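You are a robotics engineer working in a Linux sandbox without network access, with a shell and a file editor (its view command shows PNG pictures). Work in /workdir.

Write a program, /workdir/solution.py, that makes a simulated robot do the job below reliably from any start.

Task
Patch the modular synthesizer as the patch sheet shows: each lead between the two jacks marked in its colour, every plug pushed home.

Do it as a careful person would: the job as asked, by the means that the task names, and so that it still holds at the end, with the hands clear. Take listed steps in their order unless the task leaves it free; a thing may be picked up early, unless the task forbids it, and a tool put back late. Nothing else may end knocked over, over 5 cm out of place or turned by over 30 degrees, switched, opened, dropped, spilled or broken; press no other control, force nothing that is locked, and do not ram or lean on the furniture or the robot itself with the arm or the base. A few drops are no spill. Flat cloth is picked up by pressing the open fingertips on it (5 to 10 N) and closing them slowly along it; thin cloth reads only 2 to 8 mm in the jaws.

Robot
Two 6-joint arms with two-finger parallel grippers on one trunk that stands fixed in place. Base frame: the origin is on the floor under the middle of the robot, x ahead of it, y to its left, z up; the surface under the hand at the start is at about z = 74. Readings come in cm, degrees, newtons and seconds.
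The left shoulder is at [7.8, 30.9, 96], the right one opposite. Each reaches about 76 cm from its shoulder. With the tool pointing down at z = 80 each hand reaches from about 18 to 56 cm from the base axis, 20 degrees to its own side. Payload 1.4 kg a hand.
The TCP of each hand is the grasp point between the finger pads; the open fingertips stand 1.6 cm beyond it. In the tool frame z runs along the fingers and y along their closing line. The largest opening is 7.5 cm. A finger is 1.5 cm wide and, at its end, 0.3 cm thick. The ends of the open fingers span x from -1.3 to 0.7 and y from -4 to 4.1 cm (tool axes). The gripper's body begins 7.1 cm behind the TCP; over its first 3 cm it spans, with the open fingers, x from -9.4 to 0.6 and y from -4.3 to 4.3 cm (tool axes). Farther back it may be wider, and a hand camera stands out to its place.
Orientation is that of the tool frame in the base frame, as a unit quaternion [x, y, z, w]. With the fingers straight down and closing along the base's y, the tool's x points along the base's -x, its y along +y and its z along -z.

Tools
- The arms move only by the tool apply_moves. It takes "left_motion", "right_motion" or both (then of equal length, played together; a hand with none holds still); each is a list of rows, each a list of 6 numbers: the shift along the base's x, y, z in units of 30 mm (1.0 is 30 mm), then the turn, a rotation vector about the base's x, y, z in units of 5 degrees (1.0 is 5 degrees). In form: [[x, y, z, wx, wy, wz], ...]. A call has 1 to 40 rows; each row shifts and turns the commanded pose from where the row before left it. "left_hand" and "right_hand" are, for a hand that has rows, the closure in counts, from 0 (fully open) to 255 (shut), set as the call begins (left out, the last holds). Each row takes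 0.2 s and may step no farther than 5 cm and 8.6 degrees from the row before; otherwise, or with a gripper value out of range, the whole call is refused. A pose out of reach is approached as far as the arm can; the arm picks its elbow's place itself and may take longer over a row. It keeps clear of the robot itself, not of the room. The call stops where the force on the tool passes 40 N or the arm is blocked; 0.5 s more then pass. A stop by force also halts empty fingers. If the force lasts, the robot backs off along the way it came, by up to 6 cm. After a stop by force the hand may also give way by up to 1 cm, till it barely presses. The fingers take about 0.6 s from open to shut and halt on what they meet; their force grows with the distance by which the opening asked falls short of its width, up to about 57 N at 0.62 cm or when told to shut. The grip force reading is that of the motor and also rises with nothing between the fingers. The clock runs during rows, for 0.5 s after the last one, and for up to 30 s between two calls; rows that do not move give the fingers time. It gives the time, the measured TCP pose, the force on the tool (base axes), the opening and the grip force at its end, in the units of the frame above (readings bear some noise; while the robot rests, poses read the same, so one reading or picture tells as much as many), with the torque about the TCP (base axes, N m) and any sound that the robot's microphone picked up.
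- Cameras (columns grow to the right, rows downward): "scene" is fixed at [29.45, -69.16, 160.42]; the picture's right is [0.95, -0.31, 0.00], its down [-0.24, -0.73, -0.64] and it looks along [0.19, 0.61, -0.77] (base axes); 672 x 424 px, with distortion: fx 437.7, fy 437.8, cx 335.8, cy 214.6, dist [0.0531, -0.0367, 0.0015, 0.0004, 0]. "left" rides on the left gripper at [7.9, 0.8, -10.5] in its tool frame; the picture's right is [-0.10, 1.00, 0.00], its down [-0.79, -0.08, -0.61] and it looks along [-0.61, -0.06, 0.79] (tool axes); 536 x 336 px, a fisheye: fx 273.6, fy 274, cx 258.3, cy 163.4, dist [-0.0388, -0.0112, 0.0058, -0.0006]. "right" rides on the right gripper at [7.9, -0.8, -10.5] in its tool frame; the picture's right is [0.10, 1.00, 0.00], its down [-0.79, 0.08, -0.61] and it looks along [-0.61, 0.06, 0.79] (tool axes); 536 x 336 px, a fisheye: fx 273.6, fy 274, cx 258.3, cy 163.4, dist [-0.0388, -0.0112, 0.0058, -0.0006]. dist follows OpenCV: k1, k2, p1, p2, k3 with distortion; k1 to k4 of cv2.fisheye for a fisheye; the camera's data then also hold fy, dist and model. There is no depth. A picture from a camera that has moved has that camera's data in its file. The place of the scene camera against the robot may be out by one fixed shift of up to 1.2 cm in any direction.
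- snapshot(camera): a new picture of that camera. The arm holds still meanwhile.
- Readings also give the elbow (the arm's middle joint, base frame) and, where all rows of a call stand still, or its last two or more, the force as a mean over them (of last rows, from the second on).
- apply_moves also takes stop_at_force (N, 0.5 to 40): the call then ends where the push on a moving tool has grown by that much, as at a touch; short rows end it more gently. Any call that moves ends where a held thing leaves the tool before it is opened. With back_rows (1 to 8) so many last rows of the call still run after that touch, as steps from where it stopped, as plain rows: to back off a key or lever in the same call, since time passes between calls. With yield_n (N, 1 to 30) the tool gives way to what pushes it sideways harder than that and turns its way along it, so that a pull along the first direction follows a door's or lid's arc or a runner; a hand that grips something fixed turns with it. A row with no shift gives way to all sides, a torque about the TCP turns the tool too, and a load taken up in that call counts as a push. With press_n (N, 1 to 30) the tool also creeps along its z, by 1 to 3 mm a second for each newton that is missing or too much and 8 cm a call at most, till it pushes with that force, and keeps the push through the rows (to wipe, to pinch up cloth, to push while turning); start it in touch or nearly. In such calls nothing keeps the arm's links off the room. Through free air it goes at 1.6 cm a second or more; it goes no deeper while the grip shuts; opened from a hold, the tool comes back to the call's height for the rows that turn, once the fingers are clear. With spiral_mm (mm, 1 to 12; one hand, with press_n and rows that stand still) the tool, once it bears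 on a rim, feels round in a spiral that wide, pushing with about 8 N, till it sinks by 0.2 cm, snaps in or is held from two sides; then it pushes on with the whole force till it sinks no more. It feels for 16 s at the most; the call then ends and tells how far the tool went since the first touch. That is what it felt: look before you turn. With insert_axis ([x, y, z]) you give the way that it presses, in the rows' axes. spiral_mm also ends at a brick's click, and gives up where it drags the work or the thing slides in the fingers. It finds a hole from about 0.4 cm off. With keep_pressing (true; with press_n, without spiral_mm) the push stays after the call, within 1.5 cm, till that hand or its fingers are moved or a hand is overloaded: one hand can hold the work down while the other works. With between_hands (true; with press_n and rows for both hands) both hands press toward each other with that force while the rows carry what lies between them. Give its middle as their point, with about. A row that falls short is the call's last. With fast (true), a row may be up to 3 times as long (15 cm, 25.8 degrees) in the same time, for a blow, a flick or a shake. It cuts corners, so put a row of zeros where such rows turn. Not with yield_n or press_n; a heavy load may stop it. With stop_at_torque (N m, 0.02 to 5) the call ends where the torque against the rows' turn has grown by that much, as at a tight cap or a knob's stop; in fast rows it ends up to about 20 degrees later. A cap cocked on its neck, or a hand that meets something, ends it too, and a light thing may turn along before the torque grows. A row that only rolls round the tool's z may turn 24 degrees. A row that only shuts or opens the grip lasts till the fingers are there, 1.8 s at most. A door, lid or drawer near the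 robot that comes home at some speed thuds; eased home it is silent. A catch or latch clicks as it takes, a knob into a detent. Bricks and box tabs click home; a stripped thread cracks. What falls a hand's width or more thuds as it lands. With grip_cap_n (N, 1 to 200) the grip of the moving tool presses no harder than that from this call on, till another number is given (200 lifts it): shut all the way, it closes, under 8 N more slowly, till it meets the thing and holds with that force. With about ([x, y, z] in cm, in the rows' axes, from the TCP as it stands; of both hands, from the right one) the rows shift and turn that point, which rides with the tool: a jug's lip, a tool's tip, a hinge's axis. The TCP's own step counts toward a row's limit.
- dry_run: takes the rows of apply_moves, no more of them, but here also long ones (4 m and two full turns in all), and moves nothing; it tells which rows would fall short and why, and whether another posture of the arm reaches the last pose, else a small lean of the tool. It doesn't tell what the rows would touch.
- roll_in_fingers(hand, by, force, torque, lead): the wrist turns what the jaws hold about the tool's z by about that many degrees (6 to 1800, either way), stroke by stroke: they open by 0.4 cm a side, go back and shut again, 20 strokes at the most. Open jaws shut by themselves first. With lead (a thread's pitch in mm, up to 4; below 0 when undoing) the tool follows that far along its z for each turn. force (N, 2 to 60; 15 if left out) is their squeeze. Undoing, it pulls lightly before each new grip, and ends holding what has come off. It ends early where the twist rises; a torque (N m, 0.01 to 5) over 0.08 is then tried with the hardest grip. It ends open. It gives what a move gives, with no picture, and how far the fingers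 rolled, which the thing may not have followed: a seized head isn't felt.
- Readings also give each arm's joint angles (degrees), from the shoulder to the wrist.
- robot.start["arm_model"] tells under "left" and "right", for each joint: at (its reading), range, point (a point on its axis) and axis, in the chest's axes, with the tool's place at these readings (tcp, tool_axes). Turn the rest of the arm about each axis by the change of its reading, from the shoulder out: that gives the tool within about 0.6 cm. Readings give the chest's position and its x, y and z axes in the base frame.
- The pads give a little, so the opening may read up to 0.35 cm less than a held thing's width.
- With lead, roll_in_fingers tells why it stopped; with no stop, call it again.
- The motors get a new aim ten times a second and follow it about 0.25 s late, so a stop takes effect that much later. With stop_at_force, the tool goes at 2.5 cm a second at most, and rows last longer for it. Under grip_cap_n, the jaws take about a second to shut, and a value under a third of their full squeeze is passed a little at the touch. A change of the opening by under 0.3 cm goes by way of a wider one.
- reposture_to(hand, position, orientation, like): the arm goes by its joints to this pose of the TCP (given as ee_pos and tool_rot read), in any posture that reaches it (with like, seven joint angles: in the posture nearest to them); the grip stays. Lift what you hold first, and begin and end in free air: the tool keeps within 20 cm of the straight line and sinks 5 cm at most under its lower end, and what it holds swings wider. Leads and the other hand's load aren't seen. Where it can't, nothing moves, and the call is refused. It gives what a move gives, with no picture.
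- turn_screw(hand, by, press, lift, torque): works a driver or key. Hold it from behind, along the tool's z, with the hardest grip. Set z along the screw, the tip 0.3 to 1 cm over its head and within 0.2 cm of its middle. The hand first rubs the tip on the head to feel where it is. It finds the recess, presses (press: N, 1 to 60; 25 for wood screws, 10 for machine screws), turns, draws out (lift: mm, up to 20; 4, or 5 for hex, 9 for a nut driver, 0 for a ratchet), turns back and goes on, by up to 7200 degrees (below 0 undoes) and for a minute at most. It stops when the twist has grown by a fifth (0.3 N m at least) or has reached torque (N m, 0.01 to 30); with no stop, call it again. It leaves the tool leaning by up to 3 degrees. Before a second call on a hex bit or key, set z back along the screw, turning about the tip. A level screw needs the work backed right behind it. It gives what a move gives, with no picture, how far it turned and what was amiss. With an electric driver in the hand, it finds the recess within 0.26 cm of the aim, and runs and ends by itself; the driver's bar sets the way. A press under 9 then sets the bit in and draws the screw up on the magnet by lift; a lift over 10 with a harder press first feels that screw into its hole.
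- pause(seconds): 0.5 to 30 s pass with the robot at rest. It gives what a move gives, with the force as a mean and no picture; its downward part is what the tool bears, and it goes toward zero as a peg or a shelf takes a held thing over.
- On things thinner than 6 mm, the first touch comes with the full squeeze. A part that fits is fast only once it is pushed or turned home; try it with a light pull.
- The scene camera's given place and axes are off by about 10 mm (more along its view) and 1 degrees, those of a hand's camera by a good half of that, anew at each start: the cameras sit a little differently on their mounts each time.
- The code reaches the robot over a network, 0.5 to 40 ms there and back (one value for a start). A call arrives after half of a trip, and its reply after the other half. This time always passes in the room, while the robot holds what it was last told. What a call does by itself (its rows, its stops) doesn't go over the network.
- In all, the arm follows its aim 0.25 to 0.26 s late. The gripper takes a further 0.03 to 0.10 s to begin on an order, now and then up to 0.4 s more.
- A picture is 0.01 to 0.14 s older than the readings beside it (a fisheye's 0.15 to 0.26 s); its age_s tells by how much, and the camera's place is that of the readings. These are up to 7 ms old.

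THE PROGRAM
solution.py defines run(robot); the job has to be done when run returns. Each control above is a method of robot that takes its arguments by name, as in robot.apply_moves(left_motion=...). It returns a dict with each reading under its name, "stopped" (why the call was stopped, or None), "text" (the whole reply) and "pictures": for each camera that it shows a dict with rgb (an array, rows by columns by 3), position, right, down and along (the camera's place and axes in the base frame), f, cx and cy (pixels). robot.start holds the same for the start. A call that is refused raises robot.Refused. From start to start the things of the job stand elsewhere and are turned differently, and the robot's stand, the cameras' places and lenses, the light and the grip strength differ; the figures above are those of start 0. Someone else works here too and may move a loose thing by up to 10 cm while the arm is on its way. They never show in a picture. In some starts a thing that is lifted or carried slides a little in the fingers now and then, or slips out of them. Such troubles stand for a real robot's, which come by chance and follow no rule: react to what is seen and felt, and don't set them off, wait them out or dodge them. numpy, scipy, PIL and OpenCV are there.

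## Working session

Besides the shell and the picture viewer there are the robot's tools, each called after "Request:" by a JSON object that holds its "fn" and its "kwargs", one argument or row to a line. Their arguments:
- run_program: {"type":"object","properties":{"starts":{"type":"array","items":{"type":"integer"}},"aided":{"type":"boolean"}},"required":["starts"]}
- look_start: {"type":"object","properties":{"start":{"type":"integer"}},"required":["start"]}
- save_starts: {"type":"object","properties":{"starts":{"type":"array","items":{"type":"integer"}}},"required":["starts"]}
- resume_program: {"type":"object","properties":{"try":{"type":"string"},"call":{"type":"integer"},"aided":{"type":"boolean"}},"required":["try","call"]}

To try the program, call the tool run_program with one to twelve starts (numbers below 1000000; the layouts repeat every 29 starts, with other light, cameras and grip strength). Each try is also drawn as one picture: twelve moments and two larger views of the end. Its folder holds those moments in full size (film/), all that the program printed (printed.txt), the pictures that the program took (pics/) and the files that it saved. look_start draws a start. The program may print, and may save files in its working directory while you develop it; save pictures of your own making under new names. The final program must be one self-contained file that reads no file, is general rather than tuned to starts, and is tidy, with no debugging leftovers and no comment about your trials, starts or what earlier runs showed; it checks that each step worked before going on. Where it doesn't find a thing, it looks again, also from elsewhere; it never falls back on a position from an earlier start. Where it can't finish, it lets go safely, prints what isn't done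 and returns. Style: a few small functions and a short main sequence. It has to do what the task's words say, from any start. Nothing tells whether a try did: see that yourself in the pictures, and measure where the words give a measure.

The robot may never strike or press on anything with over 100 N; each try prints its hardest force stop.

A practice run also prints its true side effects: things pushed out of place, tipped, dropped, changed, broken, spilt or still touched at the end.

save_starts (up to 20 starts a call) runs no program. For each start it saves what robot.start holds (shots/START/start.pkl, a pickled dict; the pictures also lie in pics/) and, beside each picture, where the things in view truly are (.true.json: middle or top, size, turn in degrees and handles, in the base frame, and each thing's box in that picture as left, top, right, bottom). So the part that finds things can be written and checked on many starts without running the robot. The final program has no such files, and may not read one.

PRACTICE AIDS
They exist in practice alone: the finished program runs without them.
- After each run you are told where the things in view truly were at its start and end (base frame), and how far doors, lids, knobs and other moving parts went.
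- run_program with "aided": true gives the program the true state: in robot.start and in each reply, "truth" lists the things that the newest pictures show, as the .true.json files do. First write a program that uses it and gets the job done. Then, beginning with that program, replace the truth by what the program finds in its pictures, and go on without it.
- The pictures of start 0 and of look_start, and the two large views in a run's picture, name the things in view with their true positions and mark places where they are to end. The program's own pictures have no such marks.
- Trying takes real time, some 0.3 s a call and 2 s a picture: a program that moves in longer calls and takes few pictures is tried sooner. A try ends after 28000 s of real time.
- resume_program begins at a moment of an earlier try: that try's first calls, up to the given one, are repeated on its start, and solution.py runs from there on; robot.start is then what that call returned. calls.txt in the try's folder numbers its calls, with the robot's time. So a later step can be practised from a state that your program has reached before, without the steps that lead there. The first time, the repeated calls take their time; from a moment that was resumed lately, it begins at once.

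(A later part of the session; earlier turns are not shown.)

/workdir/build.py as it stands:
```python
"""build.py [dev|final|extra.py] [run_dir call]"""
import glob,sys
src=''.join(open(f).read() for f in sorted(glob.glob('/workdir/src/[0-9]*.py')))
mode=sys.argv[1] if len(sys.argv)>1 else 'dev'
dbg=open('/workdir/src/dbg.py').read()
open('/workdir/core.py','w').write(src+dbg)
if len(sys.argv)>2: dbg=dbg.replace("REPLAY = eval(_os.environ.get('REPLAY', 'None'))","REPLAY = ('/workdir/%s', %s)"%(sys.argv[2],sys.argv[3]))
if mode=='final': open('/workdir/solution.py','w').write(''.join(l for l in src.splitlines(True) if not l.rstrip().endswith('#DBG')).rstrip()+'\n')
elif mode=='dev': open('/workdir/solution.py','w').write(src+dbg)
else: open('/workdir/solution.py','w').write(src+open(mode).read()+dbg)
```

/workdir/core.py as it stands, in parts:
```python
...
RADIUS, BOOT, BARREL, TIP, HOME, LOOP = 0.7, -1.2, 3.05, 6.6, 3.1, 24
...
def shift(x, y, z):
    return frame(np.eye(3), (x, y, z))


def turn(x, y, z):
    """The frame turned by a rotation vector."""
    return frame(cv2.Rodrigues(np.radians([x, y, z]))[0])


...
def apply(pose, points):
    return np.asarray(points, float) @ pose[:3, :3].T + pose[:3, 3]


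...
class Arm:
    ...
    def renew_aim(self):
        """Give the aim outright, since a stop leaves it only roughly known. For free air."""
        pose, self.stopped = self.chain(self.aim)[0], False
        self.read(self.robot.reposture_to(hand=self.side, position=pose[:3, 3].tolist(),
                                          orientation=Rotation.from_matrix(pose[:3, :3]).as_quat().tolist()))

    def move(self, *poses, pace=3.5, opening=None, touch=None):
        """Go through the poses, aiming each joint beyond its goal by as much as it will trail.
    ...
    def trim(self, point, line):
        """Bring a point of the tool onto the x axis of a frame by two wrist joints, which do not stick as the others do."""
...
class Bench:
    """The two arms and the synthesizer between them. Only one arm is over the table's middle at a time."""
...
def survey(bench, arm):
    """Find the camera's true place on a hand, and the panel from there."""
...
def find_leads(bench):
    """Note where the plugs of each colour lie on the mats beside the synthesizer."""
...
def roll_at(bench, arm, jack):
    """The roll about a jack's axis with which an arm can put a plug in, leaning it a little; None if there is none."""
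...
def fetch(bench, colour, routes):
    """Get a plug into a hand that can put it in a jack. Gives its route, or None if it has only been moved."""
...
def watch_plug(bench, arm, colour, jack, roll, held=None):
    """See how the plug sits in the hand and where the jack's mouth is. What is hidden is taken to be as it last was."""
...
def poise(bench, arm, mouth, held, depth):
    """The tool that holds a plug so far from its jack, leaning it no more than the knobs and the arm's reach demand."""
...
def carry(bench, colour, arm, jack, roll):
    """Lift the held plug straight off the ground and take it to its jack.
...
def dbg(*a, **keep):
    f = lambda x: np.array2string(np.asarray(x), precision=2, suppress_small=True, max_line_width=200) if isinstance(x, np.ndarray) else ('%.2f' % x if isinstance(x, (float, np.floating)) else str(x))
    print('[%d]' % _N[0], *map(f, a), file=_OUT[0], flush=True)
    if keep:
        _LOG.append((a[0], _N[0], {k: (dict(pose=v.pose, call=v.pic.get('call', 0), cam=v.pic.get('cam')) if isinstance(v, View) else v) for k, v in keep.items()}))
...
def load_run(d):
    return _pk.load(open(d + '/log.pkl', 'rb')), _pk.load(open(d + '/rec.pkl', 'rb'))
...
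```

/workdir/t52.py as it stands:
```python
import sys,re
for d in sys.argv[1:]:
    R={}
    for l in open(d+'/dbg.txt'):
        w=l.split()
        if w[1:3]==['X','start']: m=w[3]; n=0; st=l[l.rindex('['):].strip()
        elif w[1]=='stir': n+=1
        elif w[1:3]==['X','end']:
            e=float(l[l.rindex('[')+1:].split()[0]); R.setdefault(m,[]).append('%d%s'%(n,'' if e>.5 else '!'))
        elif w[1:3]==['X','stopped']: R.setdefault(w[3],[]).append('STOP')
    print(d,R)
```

Request:
{"fn": "run_program", "kwargs": {
  "starts": [97,65,46]
}}

```text
start 97: the program ran to its end; ended at 668 s after 264 calls; force stops 0; side effects: sy blue a is still touched; picture: runs/027_start97/film.png
truly, at the start (base frame, cm): red patch lead middle [40.2, 28.0, 75.2]; red plug middle [54.8, 30.4, 75.6], turned -89.0 degrees; red plug middle [54.9, 26.2, 75.6], turned -89.0 degrees; blue patch lead middle [43.3, -31.8, 75.2]; yellow patch lead middle [40.4, 19.6, 75.2]; yellow plug middle [54.9, 22.0, 75.6], turned -89.0 degrees; yellow plug middle [55.0, 17.8, 75.6], turned -89.0 degrees; green patch lead middle [40.0, 36.4, 75.2]; green plug middle [54.6, 38.8, 75.6], turned -89.0 degrees; green plug middle [54.7, 34.6, 75.6], turned -89.0 degrees; purple patch lead middle [44.0, -48.6, 75.2]; purple plug middle [58.5, -46.0, 75.6], turned -88.0 degrees; purple plug middle [58.6, -50.2, 75.6], turned -88.0 degrees; orange patch lead middle [43.6, -40.2, 75.2]; orange plug middle [58.2, -37.6, 75.6], turned -88.0 degrees; orange plug middle [58.3, -41.8, 75.6], turned -88.0 degrees
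truly, at the end (base frame, cm): red patch lead middle [40.2, 28.0, 75.2]; red plug middle [54.8, 30.4, 75.6], turned -89.0 degrees; red plug middle [54.9, 26.2, 75.6], turned -89.0 degrees; blue patch lead middle [39.6, -17.7, 81.4]; blue plug middle [47.7, -13.1, 88.2], turned -112.0 degrees; blue plug middle [53.1, -30.4, 75.6], turned -128.0 degrees; yellow patch lead middle [40.4, 19.6, 75.2]; yellow plug middle [54.9, 22.0, 75.6], turned -89.0 degrees; yellow plug middle [55.0, 17.8, 75.6], turned -89.0 degrees; green patch lead middle [40.0, 36.4, 75.2]; green plug middle [54.6, 38.8, 75.6], turned -89.0 degrees; green plug middle [54.7, 34.6, 75.6], turned -89.0 degrees; purple patch lead middle [44.0, -48.6, 75.2]; purple plug middle [58.5, -46.0, 75.6], turned -88.0 degrees; purple plug middle [58.6, -50.2, 75.6], turned -88.0 degrees; orange patch lead middle [43.6, -40.2, 75.2]
real time 791 s, cpu 16 s

start 65: the program ran to its end; ended at 664 s after 276 calls; force stops 0; side effects: sy blue a is still touched; picture: runs/027_start65/film.png
truly, at the start (base frame, cm): red patch lead middle [36.5, 54.0, 75.2]; red plug middle [51.1, 56.1, 75.6], turned -90.0 degrees; red plug middle [51.1, 51.9, 75.6], turned -90.0 degrees; blue patch lead middle [35.6, -5.6, 75.2]; blue plug middle [50.2, -3.6, 75.6], turned -90.0 degrees; blue plug middle [50.2, -7.8, 75.6], turned -90.0 degrees; yellow patch lead middle [36.5, 45.6, 75.2]; yellow plug middle [51.1, 47.7, 75.6], turned -90.0 degrees; yellow plug middle [51.1, 43.5, 75.6], turned -90.0 degrees; green patch lead middle [36.5, 62.4, 75.2]; green plug middle [51.1, 64.5, 75.6], turned -90.0 degrees; green plug middle [51.1, 60.3, 75.6], turned -90.0 degrees; purple patch lead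 middle [35.5, -22.4, 75.2]; purple plug middle [50.1, -20.4, 75.6], turned -90.0 degrees; purple plug middle [50.1, -24.6, 75.6], turned -90.0 degrees; orange patch lead middle [35.5, -14.0, 75.2]
truly, at the end (base frame, cm): red patch lead middle [36.5, 54.0, 75.2]; red plug middle [51.1, 56.1, 75.6], turned -90.0 degrees; red plug middle [51.1, 51.9, 75.6], turned -90.0 degrees; blue patch lead middle [38.5, 5.4, 81.3]; blue plug middle [46.8, 12.2, 88.4], turned -71.0 degrees; blue plug middle [51.2, -8.3, 75.6], turned -128.0 degrees; yellow patch lead middle [36.5, 45.6, 75.2]; yellow plug middle [51.1, 47.7, 75.6], turned -90.0 degrees; yellow plug middle [51.1, 43.5, 75.6], turned -90.0 degrees; green patch lead middle [36.5, 62.4, 75.2]; green plug middle [51.1, 64.5, 75.6], turned -90.0 degrees; green plug middle [51.1, 60.3, 75.6], turned -90.0 degrees; purple patch lead middle [35.5, -22.4, 75.2]; purple plug middle [50.1, -20.4, 75.6], turned -90.0 degrees; purple plug middle [50.1, -24.6, 75.6], turned -90.0 degrees; orange patch lead middle [35.5, -14.0, 75.2]
real time 776 s, cpu 14 s

start 46: the program ran to its end; ended at 721 s after 282 calls; force stops 0; side effects: sy blue a is still touched; picture: runs/027_start46/film.png
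truly, at the start (base frame, cm): red patch lead middle [37.7, 48.8, 75.2]; red plug middle [52.3, 51.0, 75.6], turned -89.0 degrees; red plug middle [52.3, 46.9, 75.6], turned -89.0 degrees; blue patch lead middle [34.6, -10.8, 75.2]; blue plug middle [49.2, -8.5, 75.6], turned -89.0 degrees; blue plug middle [49.3, -12.7, 75.6], turned -89.0 degrees; yellow patch lead middle [37.8, 40.4, 75.2]; yellow plug middle [52.4, 42.6, 75.6], turned -89.0 degrees; yellow plug middle [52.4, 38.4, 75.6], turned -89.0 degrees; green patch lead middle [37.6, 57.2, 75.2]; green plug middle [52.2, 59.4, 75.6], turned -89.0 degrees; green plug middle [52.3, 55.3, 75.6], turned -89.0 degrees; purple patch lead middle [34.9, -27.6, 75.2]; purple plug middle [49.4, -25.3, 75.6], turned -89.0 degrees; purple plug middle [49.5, -29.5, 75.6], turned -89.0 degrees; orange patch lead middle [34.7, -19.2, 75.2]
truly, at the end (base frame, cm): red patch lead middle [37.7, 48.8, 75.2]; red plug middle [52.3, 51.0, 75.6], turned -89.0 degrees; red plug middle [52.3, 46.9, 75.6], turned -89.0 degrees; blue patch lead middle [39.1, 0.4, 82.1]; blue plug middle [48.8, 5.1, 87.9], turned -68.0 degrees; blue plug middle [50.3, -13.1, 75.6], turned -135.0 degrees; yellow patch lead middle [37.8, 40.4, 75.2]; yellow plug middle [52.4, 42.6, 75.6], turned -89.0 degrees; yellow plug middle [52.4, 38.4, 75.6], turned -89.0 degrees; green patch lead middle [37.6, 57.2, 75.2]; green plug middle [52.2, 59.4, 75.6], turned -89.0 degrees; green plug middle [52.3, 55.3, 75.6], turned -89.0 degrees; purple patch lead middle [34.9, -27.6, 75.2]; purple plug middle [49.4, -25.3, 75.6], turned -89.0 degrees; purple plug middle [49.5, -29.5, 75.6], turned -89.0 degrees; orange patch lead middle [34.7, -19.2, 75.2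]
real time 807 s, cpu 15 s
```

```bash
cd /workdir && python3 t52.py runs/027_start{97,65,46}; for s in 97 65 46; do echo $s; grep -E "X (start|end)|stir" runs/027_start$s/dbg.txt | sed 's/  */ /g; s/\[ /[/g' | awk '/stir/{n=split($0,a,"["); s=s" ["a[n]; c++; next} $3=="start"{st=$0} $3=="end"{if(c>3){print st; print "   "s}; s=""; c=0}' | sed 's/0\././g' | cut -c1-200 | head -24; done
```

```text
runs/027_start97 {'D': ['8!', '0', '8!', '0', '1', '8!', '0', '3'], 'E': ['8!', '0', '8!', '0', '0', '8!', '0', '1'], 'F': ['8!', '0', '3', '8', '0', '3', '2', '0']}
runs/027_start65 {'D': ['1', '4', '1', '2', '4', '0', '1', '8!'], 'E': ['0', '3', '1', '2', '8!', '0', '2', '8!'], 'F': ['1', '3', '3', '0', '8!', '0', '8!', '8!']}
runs/027_start46 {'D': ['3', '8!', '4', '0', '8!', '8!', '0', '8!'], 'E': ['2', '0', '8!', '0', '3', '0', '3', '8!'], 'F': ['0', '0', '3', '0', '5', '0', '7', '8!']}
97
[29] X start D [.35 . ] [.11 .63 .44]
    [. -.31 -.48] [.23 .57 -.18] [-. -.41 .08] [.2 .2 1.03] [. -1.51 .86] [.28 -.09 .81] [-. -1.03 .86] [.29 .09 .6 ]
[43] X start E [.35 . ] [.1 .55 .05]
    [.09 -.01 -.15] [.11 -.02 .08] [.14 -.11 .24] [.18 -.06 .24] [.16 -.09 .24] [.15 -.18 .13] [.18 -.11 -. ] [.18 -.16 -.12]
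[57] X start F [.35 . ] [.12 .46 .32]
    [-.03 -.88 .2 ] [.19 .27 .05] [-.05 -2.11 -.66] [.16 .26 .2 ] [-.05 -2.39 -.62] [.2 .32 .21] [-.03 -2.36 -.4 ] [.22 -.11 .27]
[89] X start D [.03 -.35] [.05 .17 -.08]
    [-.03 -.3 -.17] [.16 .22 -.16] [-.02 -1.59 -.04] [.16 -.1 .17] [-.01 -1.38 .12] [.14 .53 .42] [-.06 -1.72 .12] [.16 .1 .34]
[106] X start E [.03 -.35] [.02 -.11 -.33]
    [. .13 .07] [-.02 .08 -. ] [.03 .09 .06] [.05 -.04 -.5 ] [.02 -.13 .69] [.05 -.04 .48] [.07 -.11 .19] [.07 -.11 .05]
[150] X start F [.21 .28] [.05 .34 .23]
    [-.02 -.71 . ] [.11 .55 -.11] [-.11 -2.17 -.86] [.11 .67 .32] [-.1 -2.45 -.66] [.3 .5 .51] [.28 -.35 .46] [.97 .5 .47]
[186] X start D [.3 -.19] [.21 .02 -.14]
    [.08 -.2 .05] [.23 .47 .1 ] [.08 -1.82 -1.06] [.28 -.09 -.66] [.1 -2.3 -.55] [.29 .72 .46] [.09 -1.4 .15] [.29 .67 .52]
[201] X start E [.3 -.19] [.13 .21 -.04]
    [.12 .14 -.17] [.11 .01 .17] [.14 -.03 .16] [.12 -.02 .18] [.12 -.2 .02] [.14 -.23 -.27] [.12 -.25 -.15] [.14 -.24 .26]
65
[56] X start D [-.26 .24] [.16 -.39 .62]
    [.22 -.29 -.35] [.1 .42 -.03] [.39 -.94 .25] [1.01 .07 .25]
[149] X start D [-.34 -.06] [.01 -.35 .36]
    [.03 -.33 -.37] [-.1 .31 -.17] [.08 -.51 -.08] [.76 -.04 .24]
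[160] X start E [-.34 -.06] [-.15 -.48 .1 ]
    [-.17 .05 -.26] [-.19 .06 -.11] [-.18 .12 .72] [-.14 .29 .09] [-.14 .28 .15] [-.14 .28 .15] [-.14 .29 .09] [-.14 .29 .09]
[176] X start F [-.34 -.06] [-.06 -.31 .18]
    [.01 -.44 -.24] [-.18 1.74 .37] [-.02 .14 .05] [-.16 2.33 -.1 ] [. .01 .08] [-.17 2.67 -.14] [.06 .18 .02] [-.17 2.67 -.14]
[226] X start F [-.09 .34] [-.42 -.3 .55]
    [-.45 -.07 -.31] [-.6 1.36 .25] [-.44 .35 .2 ] [-.61 1.76 .19] [-.42 .31 .05] [-.61 1.99 .07] [-.41 .32 .07] [-.62 1.73 .04]
[240] X start D [-.16 -.31] [.27 .17 -.12]
    [.34 -.68 -.02] [.2 .03 .01] [.37 -.73 -.12] [.27 . .04] [.44 -.77 -.06] [.25 .05 -.03] [.43 -.75 -.13] [.3 .1 -.01]
[254] X start E [-.16 -.31] [-.38 -.41 -.01]
    [-.39 .04 -.32] [-.4 .1 -.24] [-.39 .09 .64] [-.36 .06 .58] [-.36 .28 -.09] [-.37 .32 .12] [-.37 .32 .12] [-.38 .33 .05]
[267] X start F [-.16 -.31] [-.01 -.48 .01]
    [-. -.1 -.42] [-.18 1.91 .31] [. -.5 .49] [-.2 1.98 .14] [.02 .3 .05] [-.2 2.24 -.09] [.23 -.83 -.16] [.5 .16 -.17]
46
[56] X start D [-.26 .24] [.04 -.25 .29]
    [.17 -.29 -.14] [-.09 .49 .11] [.18 -.18 -.12] [-.16 .73 .04] [.22 -.22 -.13] [-.1 .72 .11] [.18 -.61 -.17] [-.12 .79 .08]
[84] X start D [.03 -.35] [.02 .32 -.47]
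    [.14 -.45 .19] [-.08 .49 .05] [.42 -.6 -.43] [.91 .22 -.21]
[95] X start E [.03 -.35] [.13 -.45 -.06]
    [.15 .17 -.37] [.13 -.11 1.12] [.13 -.24 1.27] [.14 -.3 1.16] [.15 .07 .24] [.2 .01 .16] [.18 .08 .08] [.22 .04 -.06]
[145] X start D [-.34 -.06] [.18 -.29 -.16]
    [.31 -.25 .02] [.04 .72 .03] [.31 -.16 -.2 ] [.02 1.12 -.09] [.36 -.32 -.32] [.05 1.32 -.12] [.35 .04 -.3 ] [.01 1.37 -.18]
[172] X start F [-.34 -.06] [.07 -.3 -.29]
    [.13 .06 -.16] [-.12 1.21 -.29] [.27 -.85 .03] [.46 .07 .28] [1.18 -.64 .01]
[184] X start D [.3 -.19] [.24 -.16 .32]
    [.39 -.02 -.51] [.05 1.25 .31] [.4 -.09 .22] [.11 1.23 .28] [.43 .08 .07] [.11 1.25 .32] [.44 .11 .05] [.11 1.51 .25]
[230] X start F [-.09 .34] [.08 -.11 .42]
    [.22 -.18 -.04] [-.07 1.37 -.33] [.25 -.66 .07] [-.08 1.88 .18] [.28 -.44 .24] [.34 .54 .57] [.8 -.23 .3 ]
[246] X start D [-.16 -.31] [.09 -.19 -.26]
    [.25 -.26 -.11] [. .38 .02] [.27 -.13 -.25] [-.02 1.34 -.02] [.32 -.13 -.16] [.03 1.45 .1 ] [.32 .3 -.2 ] [-.01 1.03 .06]
[259] X start E [-.16 -.31] [.02 -.37 -.24]
    [.12 .03 -.16] [.12 -. -.13] [.1 -.06 .35] [.13 -.04 .24] [.11 -. .25] [.11 .01 -.08] [.13 -.05 -.06] [.13 -.1 -.02]
[273] X start F [-.16 -.31] [.1 -.24 -.1 ]
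    [.18 -.28 -.27] [-.06 1.52 -.3 ] [.19 -1.05 .31] [-.09 1.98 -.19] [.21 -.66 .19] [-.09 2.21 -.15] [.21 -.63 .24] [-.1 2.01 -. ]
```

```bash
cd /workdir && python3 - <<'EOF'
from core import *
log,rec=load_run('runs/026_start97')
T={l[1]:[t for t in l[2] if t['name']=='blue plug' and t['centre'][2]>80] for l in log if l[0]=='truth'}
print(T[130])
for l in open('runs/026_start97/dbg.txt'):
    w=l.split()
    if w[1:3]==['X','end']:
        n=int(w[0][1:-1]); t=T.get(n)
        print(n,w[3],l[l.rindex('['):].strip(),[(x['centre'],x['tilt'],x['yaw']) for x in t or []], rec[n][2]['right_wrist_force'])
EOF
grep -o '"name": "[^"]*"' shots/10/pics/000_scene.true.json | sort | uniq -c
```

```text
[{'name': 'blue plug', 'centre': [49.5, -12.4, 85.7], 'size': [1.4, 1.4, 7.8], 'yaw': -121.0, 'tilt': 38, 'foot_top_z': [82.0, 89.4]}]
39 A [-0.06  0.94 -1.32] [([49.3, -11.5, 85.6], 34, -119.0)] [1.2, -1.7, 2.5]
55 B [ 0.19 -0.15 -0.19] [([49.5, -12.5, 85.7], 36, -119.0)] [-13.2, -0.8, 3.4]
68 C [0.2  0.15 0.22] [([49.7, -12.4, 85.8], 35, -120.0)] [-8.8, -0.2, 3.5]
75 A [ 0.97 -0.06  0.06] [([50.1, -12.9, 84.9], 38, -119.0)] [-14.8, -0.7, 1.0]
81 B [ 1.03 -0.04  0.11] [([50.2, -13.0, 84.9], 37, -120.0)] [-15.7, -0.3, 1.7]
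89 C [ 0.98 -0.04 -0.27] [([50.1, -13.0, 84.9], 37, -120.0)] [0.0, -0.8, 4.5]
106 A [-0.17  1.23 -1.21] [([49.5, -11.4, 85.7], 34, -122.0)] [-1.5, -2.2, 2.8]
119 B [ 0.02 -0.01 -0.06] [([49.5, -12.4, 85.6], 38, -121.0)] [0.2, -1.2, 6.4]
130 C [ 0.14 -0.09  0.04] [([49.5, -12.4, 85.7], 38, -121.0)] [-6.4, 0.5, 6.0]
146 A [-0.1   1.4  -0.99] [([49.5, -11.3, 85.7], 39, -120.0)] [2.4, -1.5, 4.2]
156 B [ 0.91 -0.19  0.13] [([50.1, -12.8, 85.0], 37, -122.0)] [-5.0, -1.0, 2.2]
164 C [ 1.03 -0.23  0.04] [([50.1, -12.9, 84.9], 38, -122.0)] [0.5, 0.9, 6.6]
172 A [ 0.79 -0.19  0.18] [([50.1, -12.8, 84.9], 38, -122.0)] [-14.3, -1.2, 2.2]
180 B [ 0.78 -0.25  0.26] [([49.9, -12.8, 84.8], 41, -121.0)] [-13.7, -1.8, 2.9]
188 C [ 0.75 -0.18  0.21] [([50.0, -12.8, 84.9], 40, -121.0)] [-14.3, -1.5, 2.4]
200 A [-0.1   1.07 -1.11] [([49.2, -11.5, 85.5], 39, -121.0)] [-0.1, -2.1, 4.5]
211 B [ 0.89 -0.37  0.39] [([50.0, -12.8, 84.9], 40, -122.0)] [-6.6, 2.1, 2.5]
224 C [ 0.09 -0.04 -0.1 ] [([49.4, -12.4, 85.6], 39, -122.0)] [-8.8, -0.6, 4.6]
240 A [-0.04  1.34 -0.83] [([49.7, -11.8, 85.8], 40, -121.0)] [0.3, -1.3, 4.0]
245 B [ 0.97  0.02 -0.15] [([50.1, -12.9, 84.9], 38, -123.0)] [-14.7, -1.2, 0.8]
256 C [ 0.93  0.09 -0.34] [([50.1, -12.8, 84.9], 39, -122.0)] [3.9, -0.4, 5.2]
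269 A [ 0.38  0.25 -0.2 ] [([50.2, -12.8, 84.9], 37, -124.0)] [-2.8, -5.7, 2.7]
278 B [ 0.35 -0.04  0.05] [([49.9, -12.6, 84.9], 42, -123.0)] [-4.6, -1.5, 2.4]
283 C [ 0.47 -0.22  0.17] [([49.9, -12.7, 84.8], 42, -123.0)] [-11.9, -0.8, 2.1]
300 A [-0.03  1.52 -1.3 ] [([49.1, -10.7, 85.4], 42, -122.0)] [-5.6, -2.9, 1.4]
313 B [ 0.2  -0.15 -0.11] [([49.2, -12.3, 85.5], 40, -122.0)] [-9.5, 0.7, 2.7]
326 C [ 0.27 -0.08 -0.09] [([49.3, -12.2, 85.5], 41, -122.0)] [-7.9, -0.3, 6.6]
      1 "name": "blue patch lead"
      2 "name": "blue plug"
      1 "name": "green patch lead"
      2 "name": "green plug"
      1 "name": "orange patch lead"
      1 "name": "purple patch lead"
      2 "name": "purple plug"
      1 "name": "red patch lead"
      2 "name": "red plug"
      1 "name": "yellow patch lead"
      2 "name": "yellow plug"
```

```bash
cd /workdir && cat > x10.py <<'EOF'

def run(robot):
    bench = Bench(robot)
    survey(bench, bench.left); survey(bench, bench.right); find_leads(bench)
    colour = "blue"
    routes = [(arm, 13, roll_at(bench, arm, 13)) for arm in bench.arms]
    arm, jack, roll = fetch(bench, colour, [r for r in routes if r[2] is not None])
    carry(bench, colour, arm, jack, roll)
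    held, mouth = watch_plug(bench, arm, colour, jack, roll)
    for rep, off, (gap, pace) in product(range(3), (0, -0.25, 0.25, -0.5), ((-1, 0.8), (-1, 0.2), (-0.5, 0.8), (-0.5, 0.2), (-1, 2))):
        try:
            arm.move(poise(bench, arm, mouth, held, gap), pace=1.5)
            held, mouth = watch_plug(bench, arm, colour, jack, roll, held)
            flat = mouth @ turn(-roll, 0, 0); tip = lambda: apply(inv(flat) @ arm.pose @ held, (TIP, 0, 0))
            arm.trim(apply(held, (TIP, 0, 0)), flat @ shift(0, 0, off))
            before, lag = tip(), arm.aim - arm.joints
            arm.move(shift(*(1.3 - before[0]) * mouth[:3, 0]) @ arm.pose, touch=pace)
            dbg("X", off, gap, pace, *before, *tip(), *lag, *arm.drag)
            arm.move(shift(*(-3 - tip()[0]) * mouth[:3, 0]) @ arm.pose, touch=1.5)
        except Stopped as e:
            dbg("Y stopped"); arm.move(shift(*-4 * mouth[:3, 0]) @ arm.pose, touch=1.5); arm.renew_aim()
EOF
python3 build.py x10.py
```

```text
(no output)
```

Request:
{"fn": "run_program", "kwargs": {
  "starts": [97,65,46,64,60],
  "aided": true
}}

```text
start 97: the program ran to its end; ended at 629 s after 443 calls; force stops 0; side effects: sy blue a is still touched; picture: runs/028_start97/film.png
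truly, at the start (base frame, cm): red patch lead middle [40.2, 28.0, 75.2]; red plug middle [54.8, 30.4, 75.6], turned -89.0 degrees; red plug middle [54.9, 26.2, 75.6], turned -89.0 degrees; blue patch lead middle [43.3, -31.8, 75.2]; yellow patch lead middle [40.4, 19.6, 75.2]; yellow plug middle [54.9, 22.0, 75.6], turned -89.0 degrees; yellow plug middle [55.0, 17.8, 75.6], turned -89.0 degrees; green patch lead middle [40.0, 36.4, 75.2]; green plug middle [54.6, 38.8, 75.6], turned -89.0 degrees; green plug middle [54.7, 34.6, 75.6], turned -89.0 degrees; purple patch lead middle [44.0, -48.6, 75.2]; purple plug middle [58.5, -46.0, 75.6], turned -88.0 degrees; purple plug middle [58.6, -50.2, 75.6], turned -88.0 degrees; orange patch lead middle [43.6, -40.2, 75.2]; orange plug middle [58.2, -37.6, 75.6], turned -88.0 degrees; orange plug middle [58.3, -41.8, 75.6], turned -88.0 degrees
truly, at the end (base frame, cm): red patch lead middle [40.2, 28.0, 75.2]; red plug middle [54.8, 30.4, 75.6], turned -89.0 degrees; red plug middle [54.9, 26.2, 75.6], turned -89.0 degrees; blue patch lead middle [39.9, -18.3, 81.4]; blue plug middle [47.5, -13.2, 87.8], turned -122.0 degrees; blue plug middle [54.0, -30.3, 75.6], turned -122.0 degrees; yellow patch lead middle [40.4, 19.6, 75.2]; yellow plug middle [54.9, 22.0, 75.6], turned -89.0 degrees; yellow plug middle [55.0, 17.8, 75.6], turned -89.0 degrees; green patch lead middle [40.0, 36.4, 75.2]; green plug middle [54.6, 38.8, 75.6], turned -89.0 degrees; green plug middle [54.7, 34.6, 75.6], turned -89.0 degrees; purple patch lead middle [44.0, -48.6, 75.2]; purple plug middle [58.5, -46.0, 75.6], turned -88.0 degrees; purple plug middle [58.6, -50.2, 75.6], turned -88.0 degrees; orange patch lead middle [43.6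, -40.2, 75.2]
real time 855 s, cpu 29 s

start 65: the program ran to its end; ended at 645 s after 463 calls; force stops 0; side effects: sy blue a is still touched; picture: runs/028_start65/film.png
truly, at the start (base frame, cm): red patch lead middle [36.5, 54.0, 75.2]; red plug middle [51.1, 56.1, 75.6], turned -90.0 degrees; red plug middle [51.1, 51.9, 75.6], turned -90.0 degrees; blue patch lead middle [35.6, -5.6, 75.2]; blue plug middle [50.2, -3.6, 75.6], turned -90.0 degrees; blue plug middle [50.2, -7.8, 75.6], turned -90.0 degrees; yellow patch lead middle [36.5, 45.6, 75.2]; yellow plug middle [51.1, 47.7, 75.6], turned -90.0 degrees; yellow plug middle [51.1, 43.5, 75.6], turned -90.0 degrees; green patch lead middle [36.5, 62.4, 75.2]; green plug middle [51.1, 64.5, 75.6], turned -90.0 degrees; green plug middle [51.1, 60.3, 75.6], turned -90.0 degrees; purple patch lead middle [35.5, -22.4, 75.2]; purple plug middle [50.1, -20.4, 75.6], turned -90.0 degrees; purple plug middle [50.1, -24.6, 75.6], turned -90.0 degrees; orange patch lead middle [35.5, -14.0, 75.2]
truly, at the end (base frame, cm): red patch lead middle [36.5, 54.0, 75.2]; red plug middle [51.1, 56.1, 75.6], turned -90.0 degrees; red plug middle [51.1, 51.9, 75.6], turned -90.0 degrees; blue patch lead middle [39.3, 6.9, 81.8]; blue plug middle [47.8, 13.7, 88.1], turned -66.0 degrees; blue plug middle [50.7, -7.9, 75.6], turned -136.0 degrees; yellow patch lead middle [36.5, 45.6, 75.2]; yellow plug middle [51.1, 47.7, 75.6], turned -90.0 degrees; yellow plug middle [51.1, 43.5, 75.6], turned -90.0 degrees; green patch lead middle [36.5, 62.4, 75.2]; green plug middle [51.1, 64.5, 75.6], turned -90.0 degrees; green plug middle [51.1, 60.3, 75.6], turned -90.0 degrees; purple patch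 lead middle [35.5, -22.4, 75.2]; purple plug middle [50.1, -20.4, 75.6], turned -90.0 degrees; purple plug middle [50.1, -24.6, 75.6], turned -90.0 degrees; orange patch lead middle [35.5, -14.0, 75.2]
real time 873 s, cpu 27 s

start 46: the program ran to its end; ended at 628 s after 449 calls; force stops 0; side effects: sy blue a is still touched; picture: runs/028_start46/film.png
truly, at the start (base frame, cm): red patch lead middle [37.7, 48.8, 75.2]; red plug middle [52.3, 51.0, 75.6], turned -89.0 degrees; red plug middle [52.3, 46.9, 75.6], turned -89.0 degrees; blue patch lead middle [34.6, -10.8, 75.2]; blue plug middle [49.2, -8.5, 75.6], turned -89.0 degrees; blue plug middle [49.3, -12.7, 75.6], turned -89.0 degrees; yellow patch lead middle [37.8, 40.4, 75.2]; yellow plug middle [52.4, 42.6, 75.6], turned -89.0 degrees; yellow plug middle [52.4, 38.4, 75.6], turned -89.0 degrees; green patch lead middle [37.6, 57.2, 75.2]; green plug middle [52.2, 59.4, 75.6], turned -89.0 degrees; green plug middle [52.3, 55.3, 75.6], turned -89.0 degrees; purple patch lead middle [34.9, -27.6, 75.2]; purple plug middle [49.4, -25.3, 75.6], turned -89.0 degrees; purple plug middle [49.5, -29.5, 75.6], turned -89.0 degrees; orange patch lead middle [34.7, -19.2, 75.2]
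truly, at the end (base frame, cm): red patch lead middle [37.7, 48.8, 75.2]; red plug middle [52.3, 51.0, 75.6], turned -89.0 degrees; red plug middle [52.3, 46.9, 75.6], turned -89.0 degrees; blue patch lead middle [40.1, 0.1, 82.3]; blue plug middle [49.9, 6.4, 88.5], turned -63.0 degrees; blue plug middle [50.8, -14.2, 75.6], turned -132.0 degrees; yellow patch lead middle [37.8, 40.4, 75.2]; yellow plug middle [52.4, 42.6, 75.6], turned -89.0 degrees; yellow plug middle [52.4, 38.4, 75.6], turned -89.0 degrees; green patch lead middle [37.6, 57.2, 75.2]; green plug middle [52.2, 59.4, 75.6], turned -89.0 degrees; green plug middle [52.3, 55.3, 75.6], turned -89.0 degrees; purple patch lead middle [34.9, -27.6, 75.2]; purple plug middle [49.4, -25.3, 75.6], turned -89.0 degrees; purple plug middle [49.5, -29.5, 75.6], turned -89.0 degrees; orange patch lead middle [34.7, -19.2, 75.2]
real time 793 s, cpu 27 s

start 64: the program ran to its end; ended at 555 s after 385 calls; force stops 0; side effects: sy blue a is still touched; picture: runs/028_start64/film.png
truly, at the start (base frame, cm): red patch lead middle [26.5, 59.0, 75.2]; red plug middle [41.1, 61.1, 75.6], turned -90.0 degrees; red plug middle [41.1, 56.9, 75.6], turned -90.0 degrees; blue patch lead middle [29.6, -1.7, 75.2]; blue plug middle [44.1, 0.6, 75.6], turned -89.0 degrees; blue plug middle [44.2, -3.6, 75.6], turned -89.0 degrees; yellow patch lead middle [26.5, 50.6, 75.2]; yellow plug middle [41.1, 52.7, 75.6], turned -90.0 degrees; yellow plug middle [41.1, 48.5, 75.6], turned -90.0 degrees; green patch lead middle [26.5, 67.4, 75.2]; green plug middle [41.1, 69.5, 75.6], turned -90.0 degrees; green plug middle [41.1, 65.3, 75.6], turned -90.0 degrees; purple patch lead middle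 [29.8, -18.5, 75.2]; purple plug middle [44.4, -16.2, 75.6], turned -89.0 degrees; purple plug middle [44.4, -20.4, 75.6], turned -89.0 degrees; orange patch lead middle [29.7, -10.1, 75.2]
truly, at the end (base frame, cm): red patch lead middle [26.5, 59.0, 75.2]; red plug middle [41.1, 61.1, 75.6], turned -90.0 degrees; red plug middle [41.1, 56.9, 75.6], turned -90.0 degrees; blue patch lead middle [23.8, 13.3, 81.9]; blue plug middle [32.1, 18.3, 87.7], turned -101.0 degrees; blue plug middle [36.7, 0.5, 75.6], turned -130.0 degrees; yellow patch lead middle [26.5, 50.6, 75.2]; yellow plug middle [41.1, 52.7, 75.6], turned -90.0 degrees; yellow plug middle [41.1, 48.5, 75.6], turned -90.0 degrees; green patch lead middle [26.5, 67.4, 75.2]; green plug middle [41.1, 69.5, 75.6], turned -90.0 degrees; green plug middle [41.1, 65.3, 75.6], turned -90.0 degrees; purple patch lead middle [29.8, -18.5, 75.2]; purple plug middle [44.4, -16.2, 75.6], turned -89.0 degrees; purple plug middle [44.4, -20.4, 75.6], turned -89.0 degrees; orange patch lead middle [29.7, -10.1, 75.2]
real time 714 s, cpu 26 s

start 60: the program ran to its end; ended at 592 s after 423 calls; force stops 0; side effects: sy blue a is still touched; picture: runs/028_start60/film.png
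truly, at the start (base frame, cm): red patch lead middle [28.2, 48.4, 75.2]; red plug middle [42.7, 51.1, 75.6], turned -88.0 degrees; red plug middle [42.9, 46.9, 75.6], turned -88.0 degrees; blue patch lead middle [26.8, -12.9, 75.2]; blue plug middle [41.1, -9.3, 75.6], turned -84.0 degrees; blue plug middle [41.5, -13.5, 75.6], turned -84.0 degrees; yellow patch lead middle [28.5, 40.0, 75.2]; yellow plug middle [43.0, 42.7, 75.6], turned -88.0 degrees; yellow plug middle [43.2, 38.5, 75.6], turned -88.0 degrees; green patch lead middle [27.9, 56.8, 75.2]; green plug middle [42.4, 59.5, 75.6], turned -88.0 degrees; green plug middle [42.6, 55.3, 75.6], turned -88.0 degrees; purple patch lead middle [28.4, -29.6, 75.2]; purple plug middle [42.8, -26.1, 75.6], turned -84.0 degrees; purple plug middle [43.2, -30.2, 75.6], turned -84.0 degrees; orange patch lead middle [27.6, -21.3, 75.2]
truly, at the end (base frame, cm): red patch lead middle [28.2, 48.4, 75.2]; red plug middle [42.7, 51.1, 75.6], turned -88.0 degrees; red plug middle [42.9, 46.9, 75.6], turned -88.0 degrees; blue patch lead middle [23.5, 0.8, 81.8]; blue plug middle [30.1, 7.6, 88.0], turned -101.0 degrees; blue plug middle [37.8, -11.7, 75.6], turned -125.0 degrees; yellow patch lead middle [28.5, 40.0, 75.2]; yellow plug middle [43.0, 42.7, 75.6], turned -88.0 degrees; yellow plug middle [43.2, 38.5, 75.6], turned -88.0 degrees; green patch lead middle [27.9, 56.8, 75.2]; green plug middle [42.4, 59.5, 75.6], turned -88.0 degrees; green plug middle [42.6, 55.3, 75.6], turned -88.0 degrees; purple patch lead middle [28.4, -29.6, 75.2]; purple plug middle [42.8, -26.1, 75.6], turned -84.0 degrees; purple plug middle [43.2, -30.2, 75.6], turned -84.0 degrees; orange patch lead middle [27.6, -21.3,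 75.2]
real time 762 s, cpu 28 s
```

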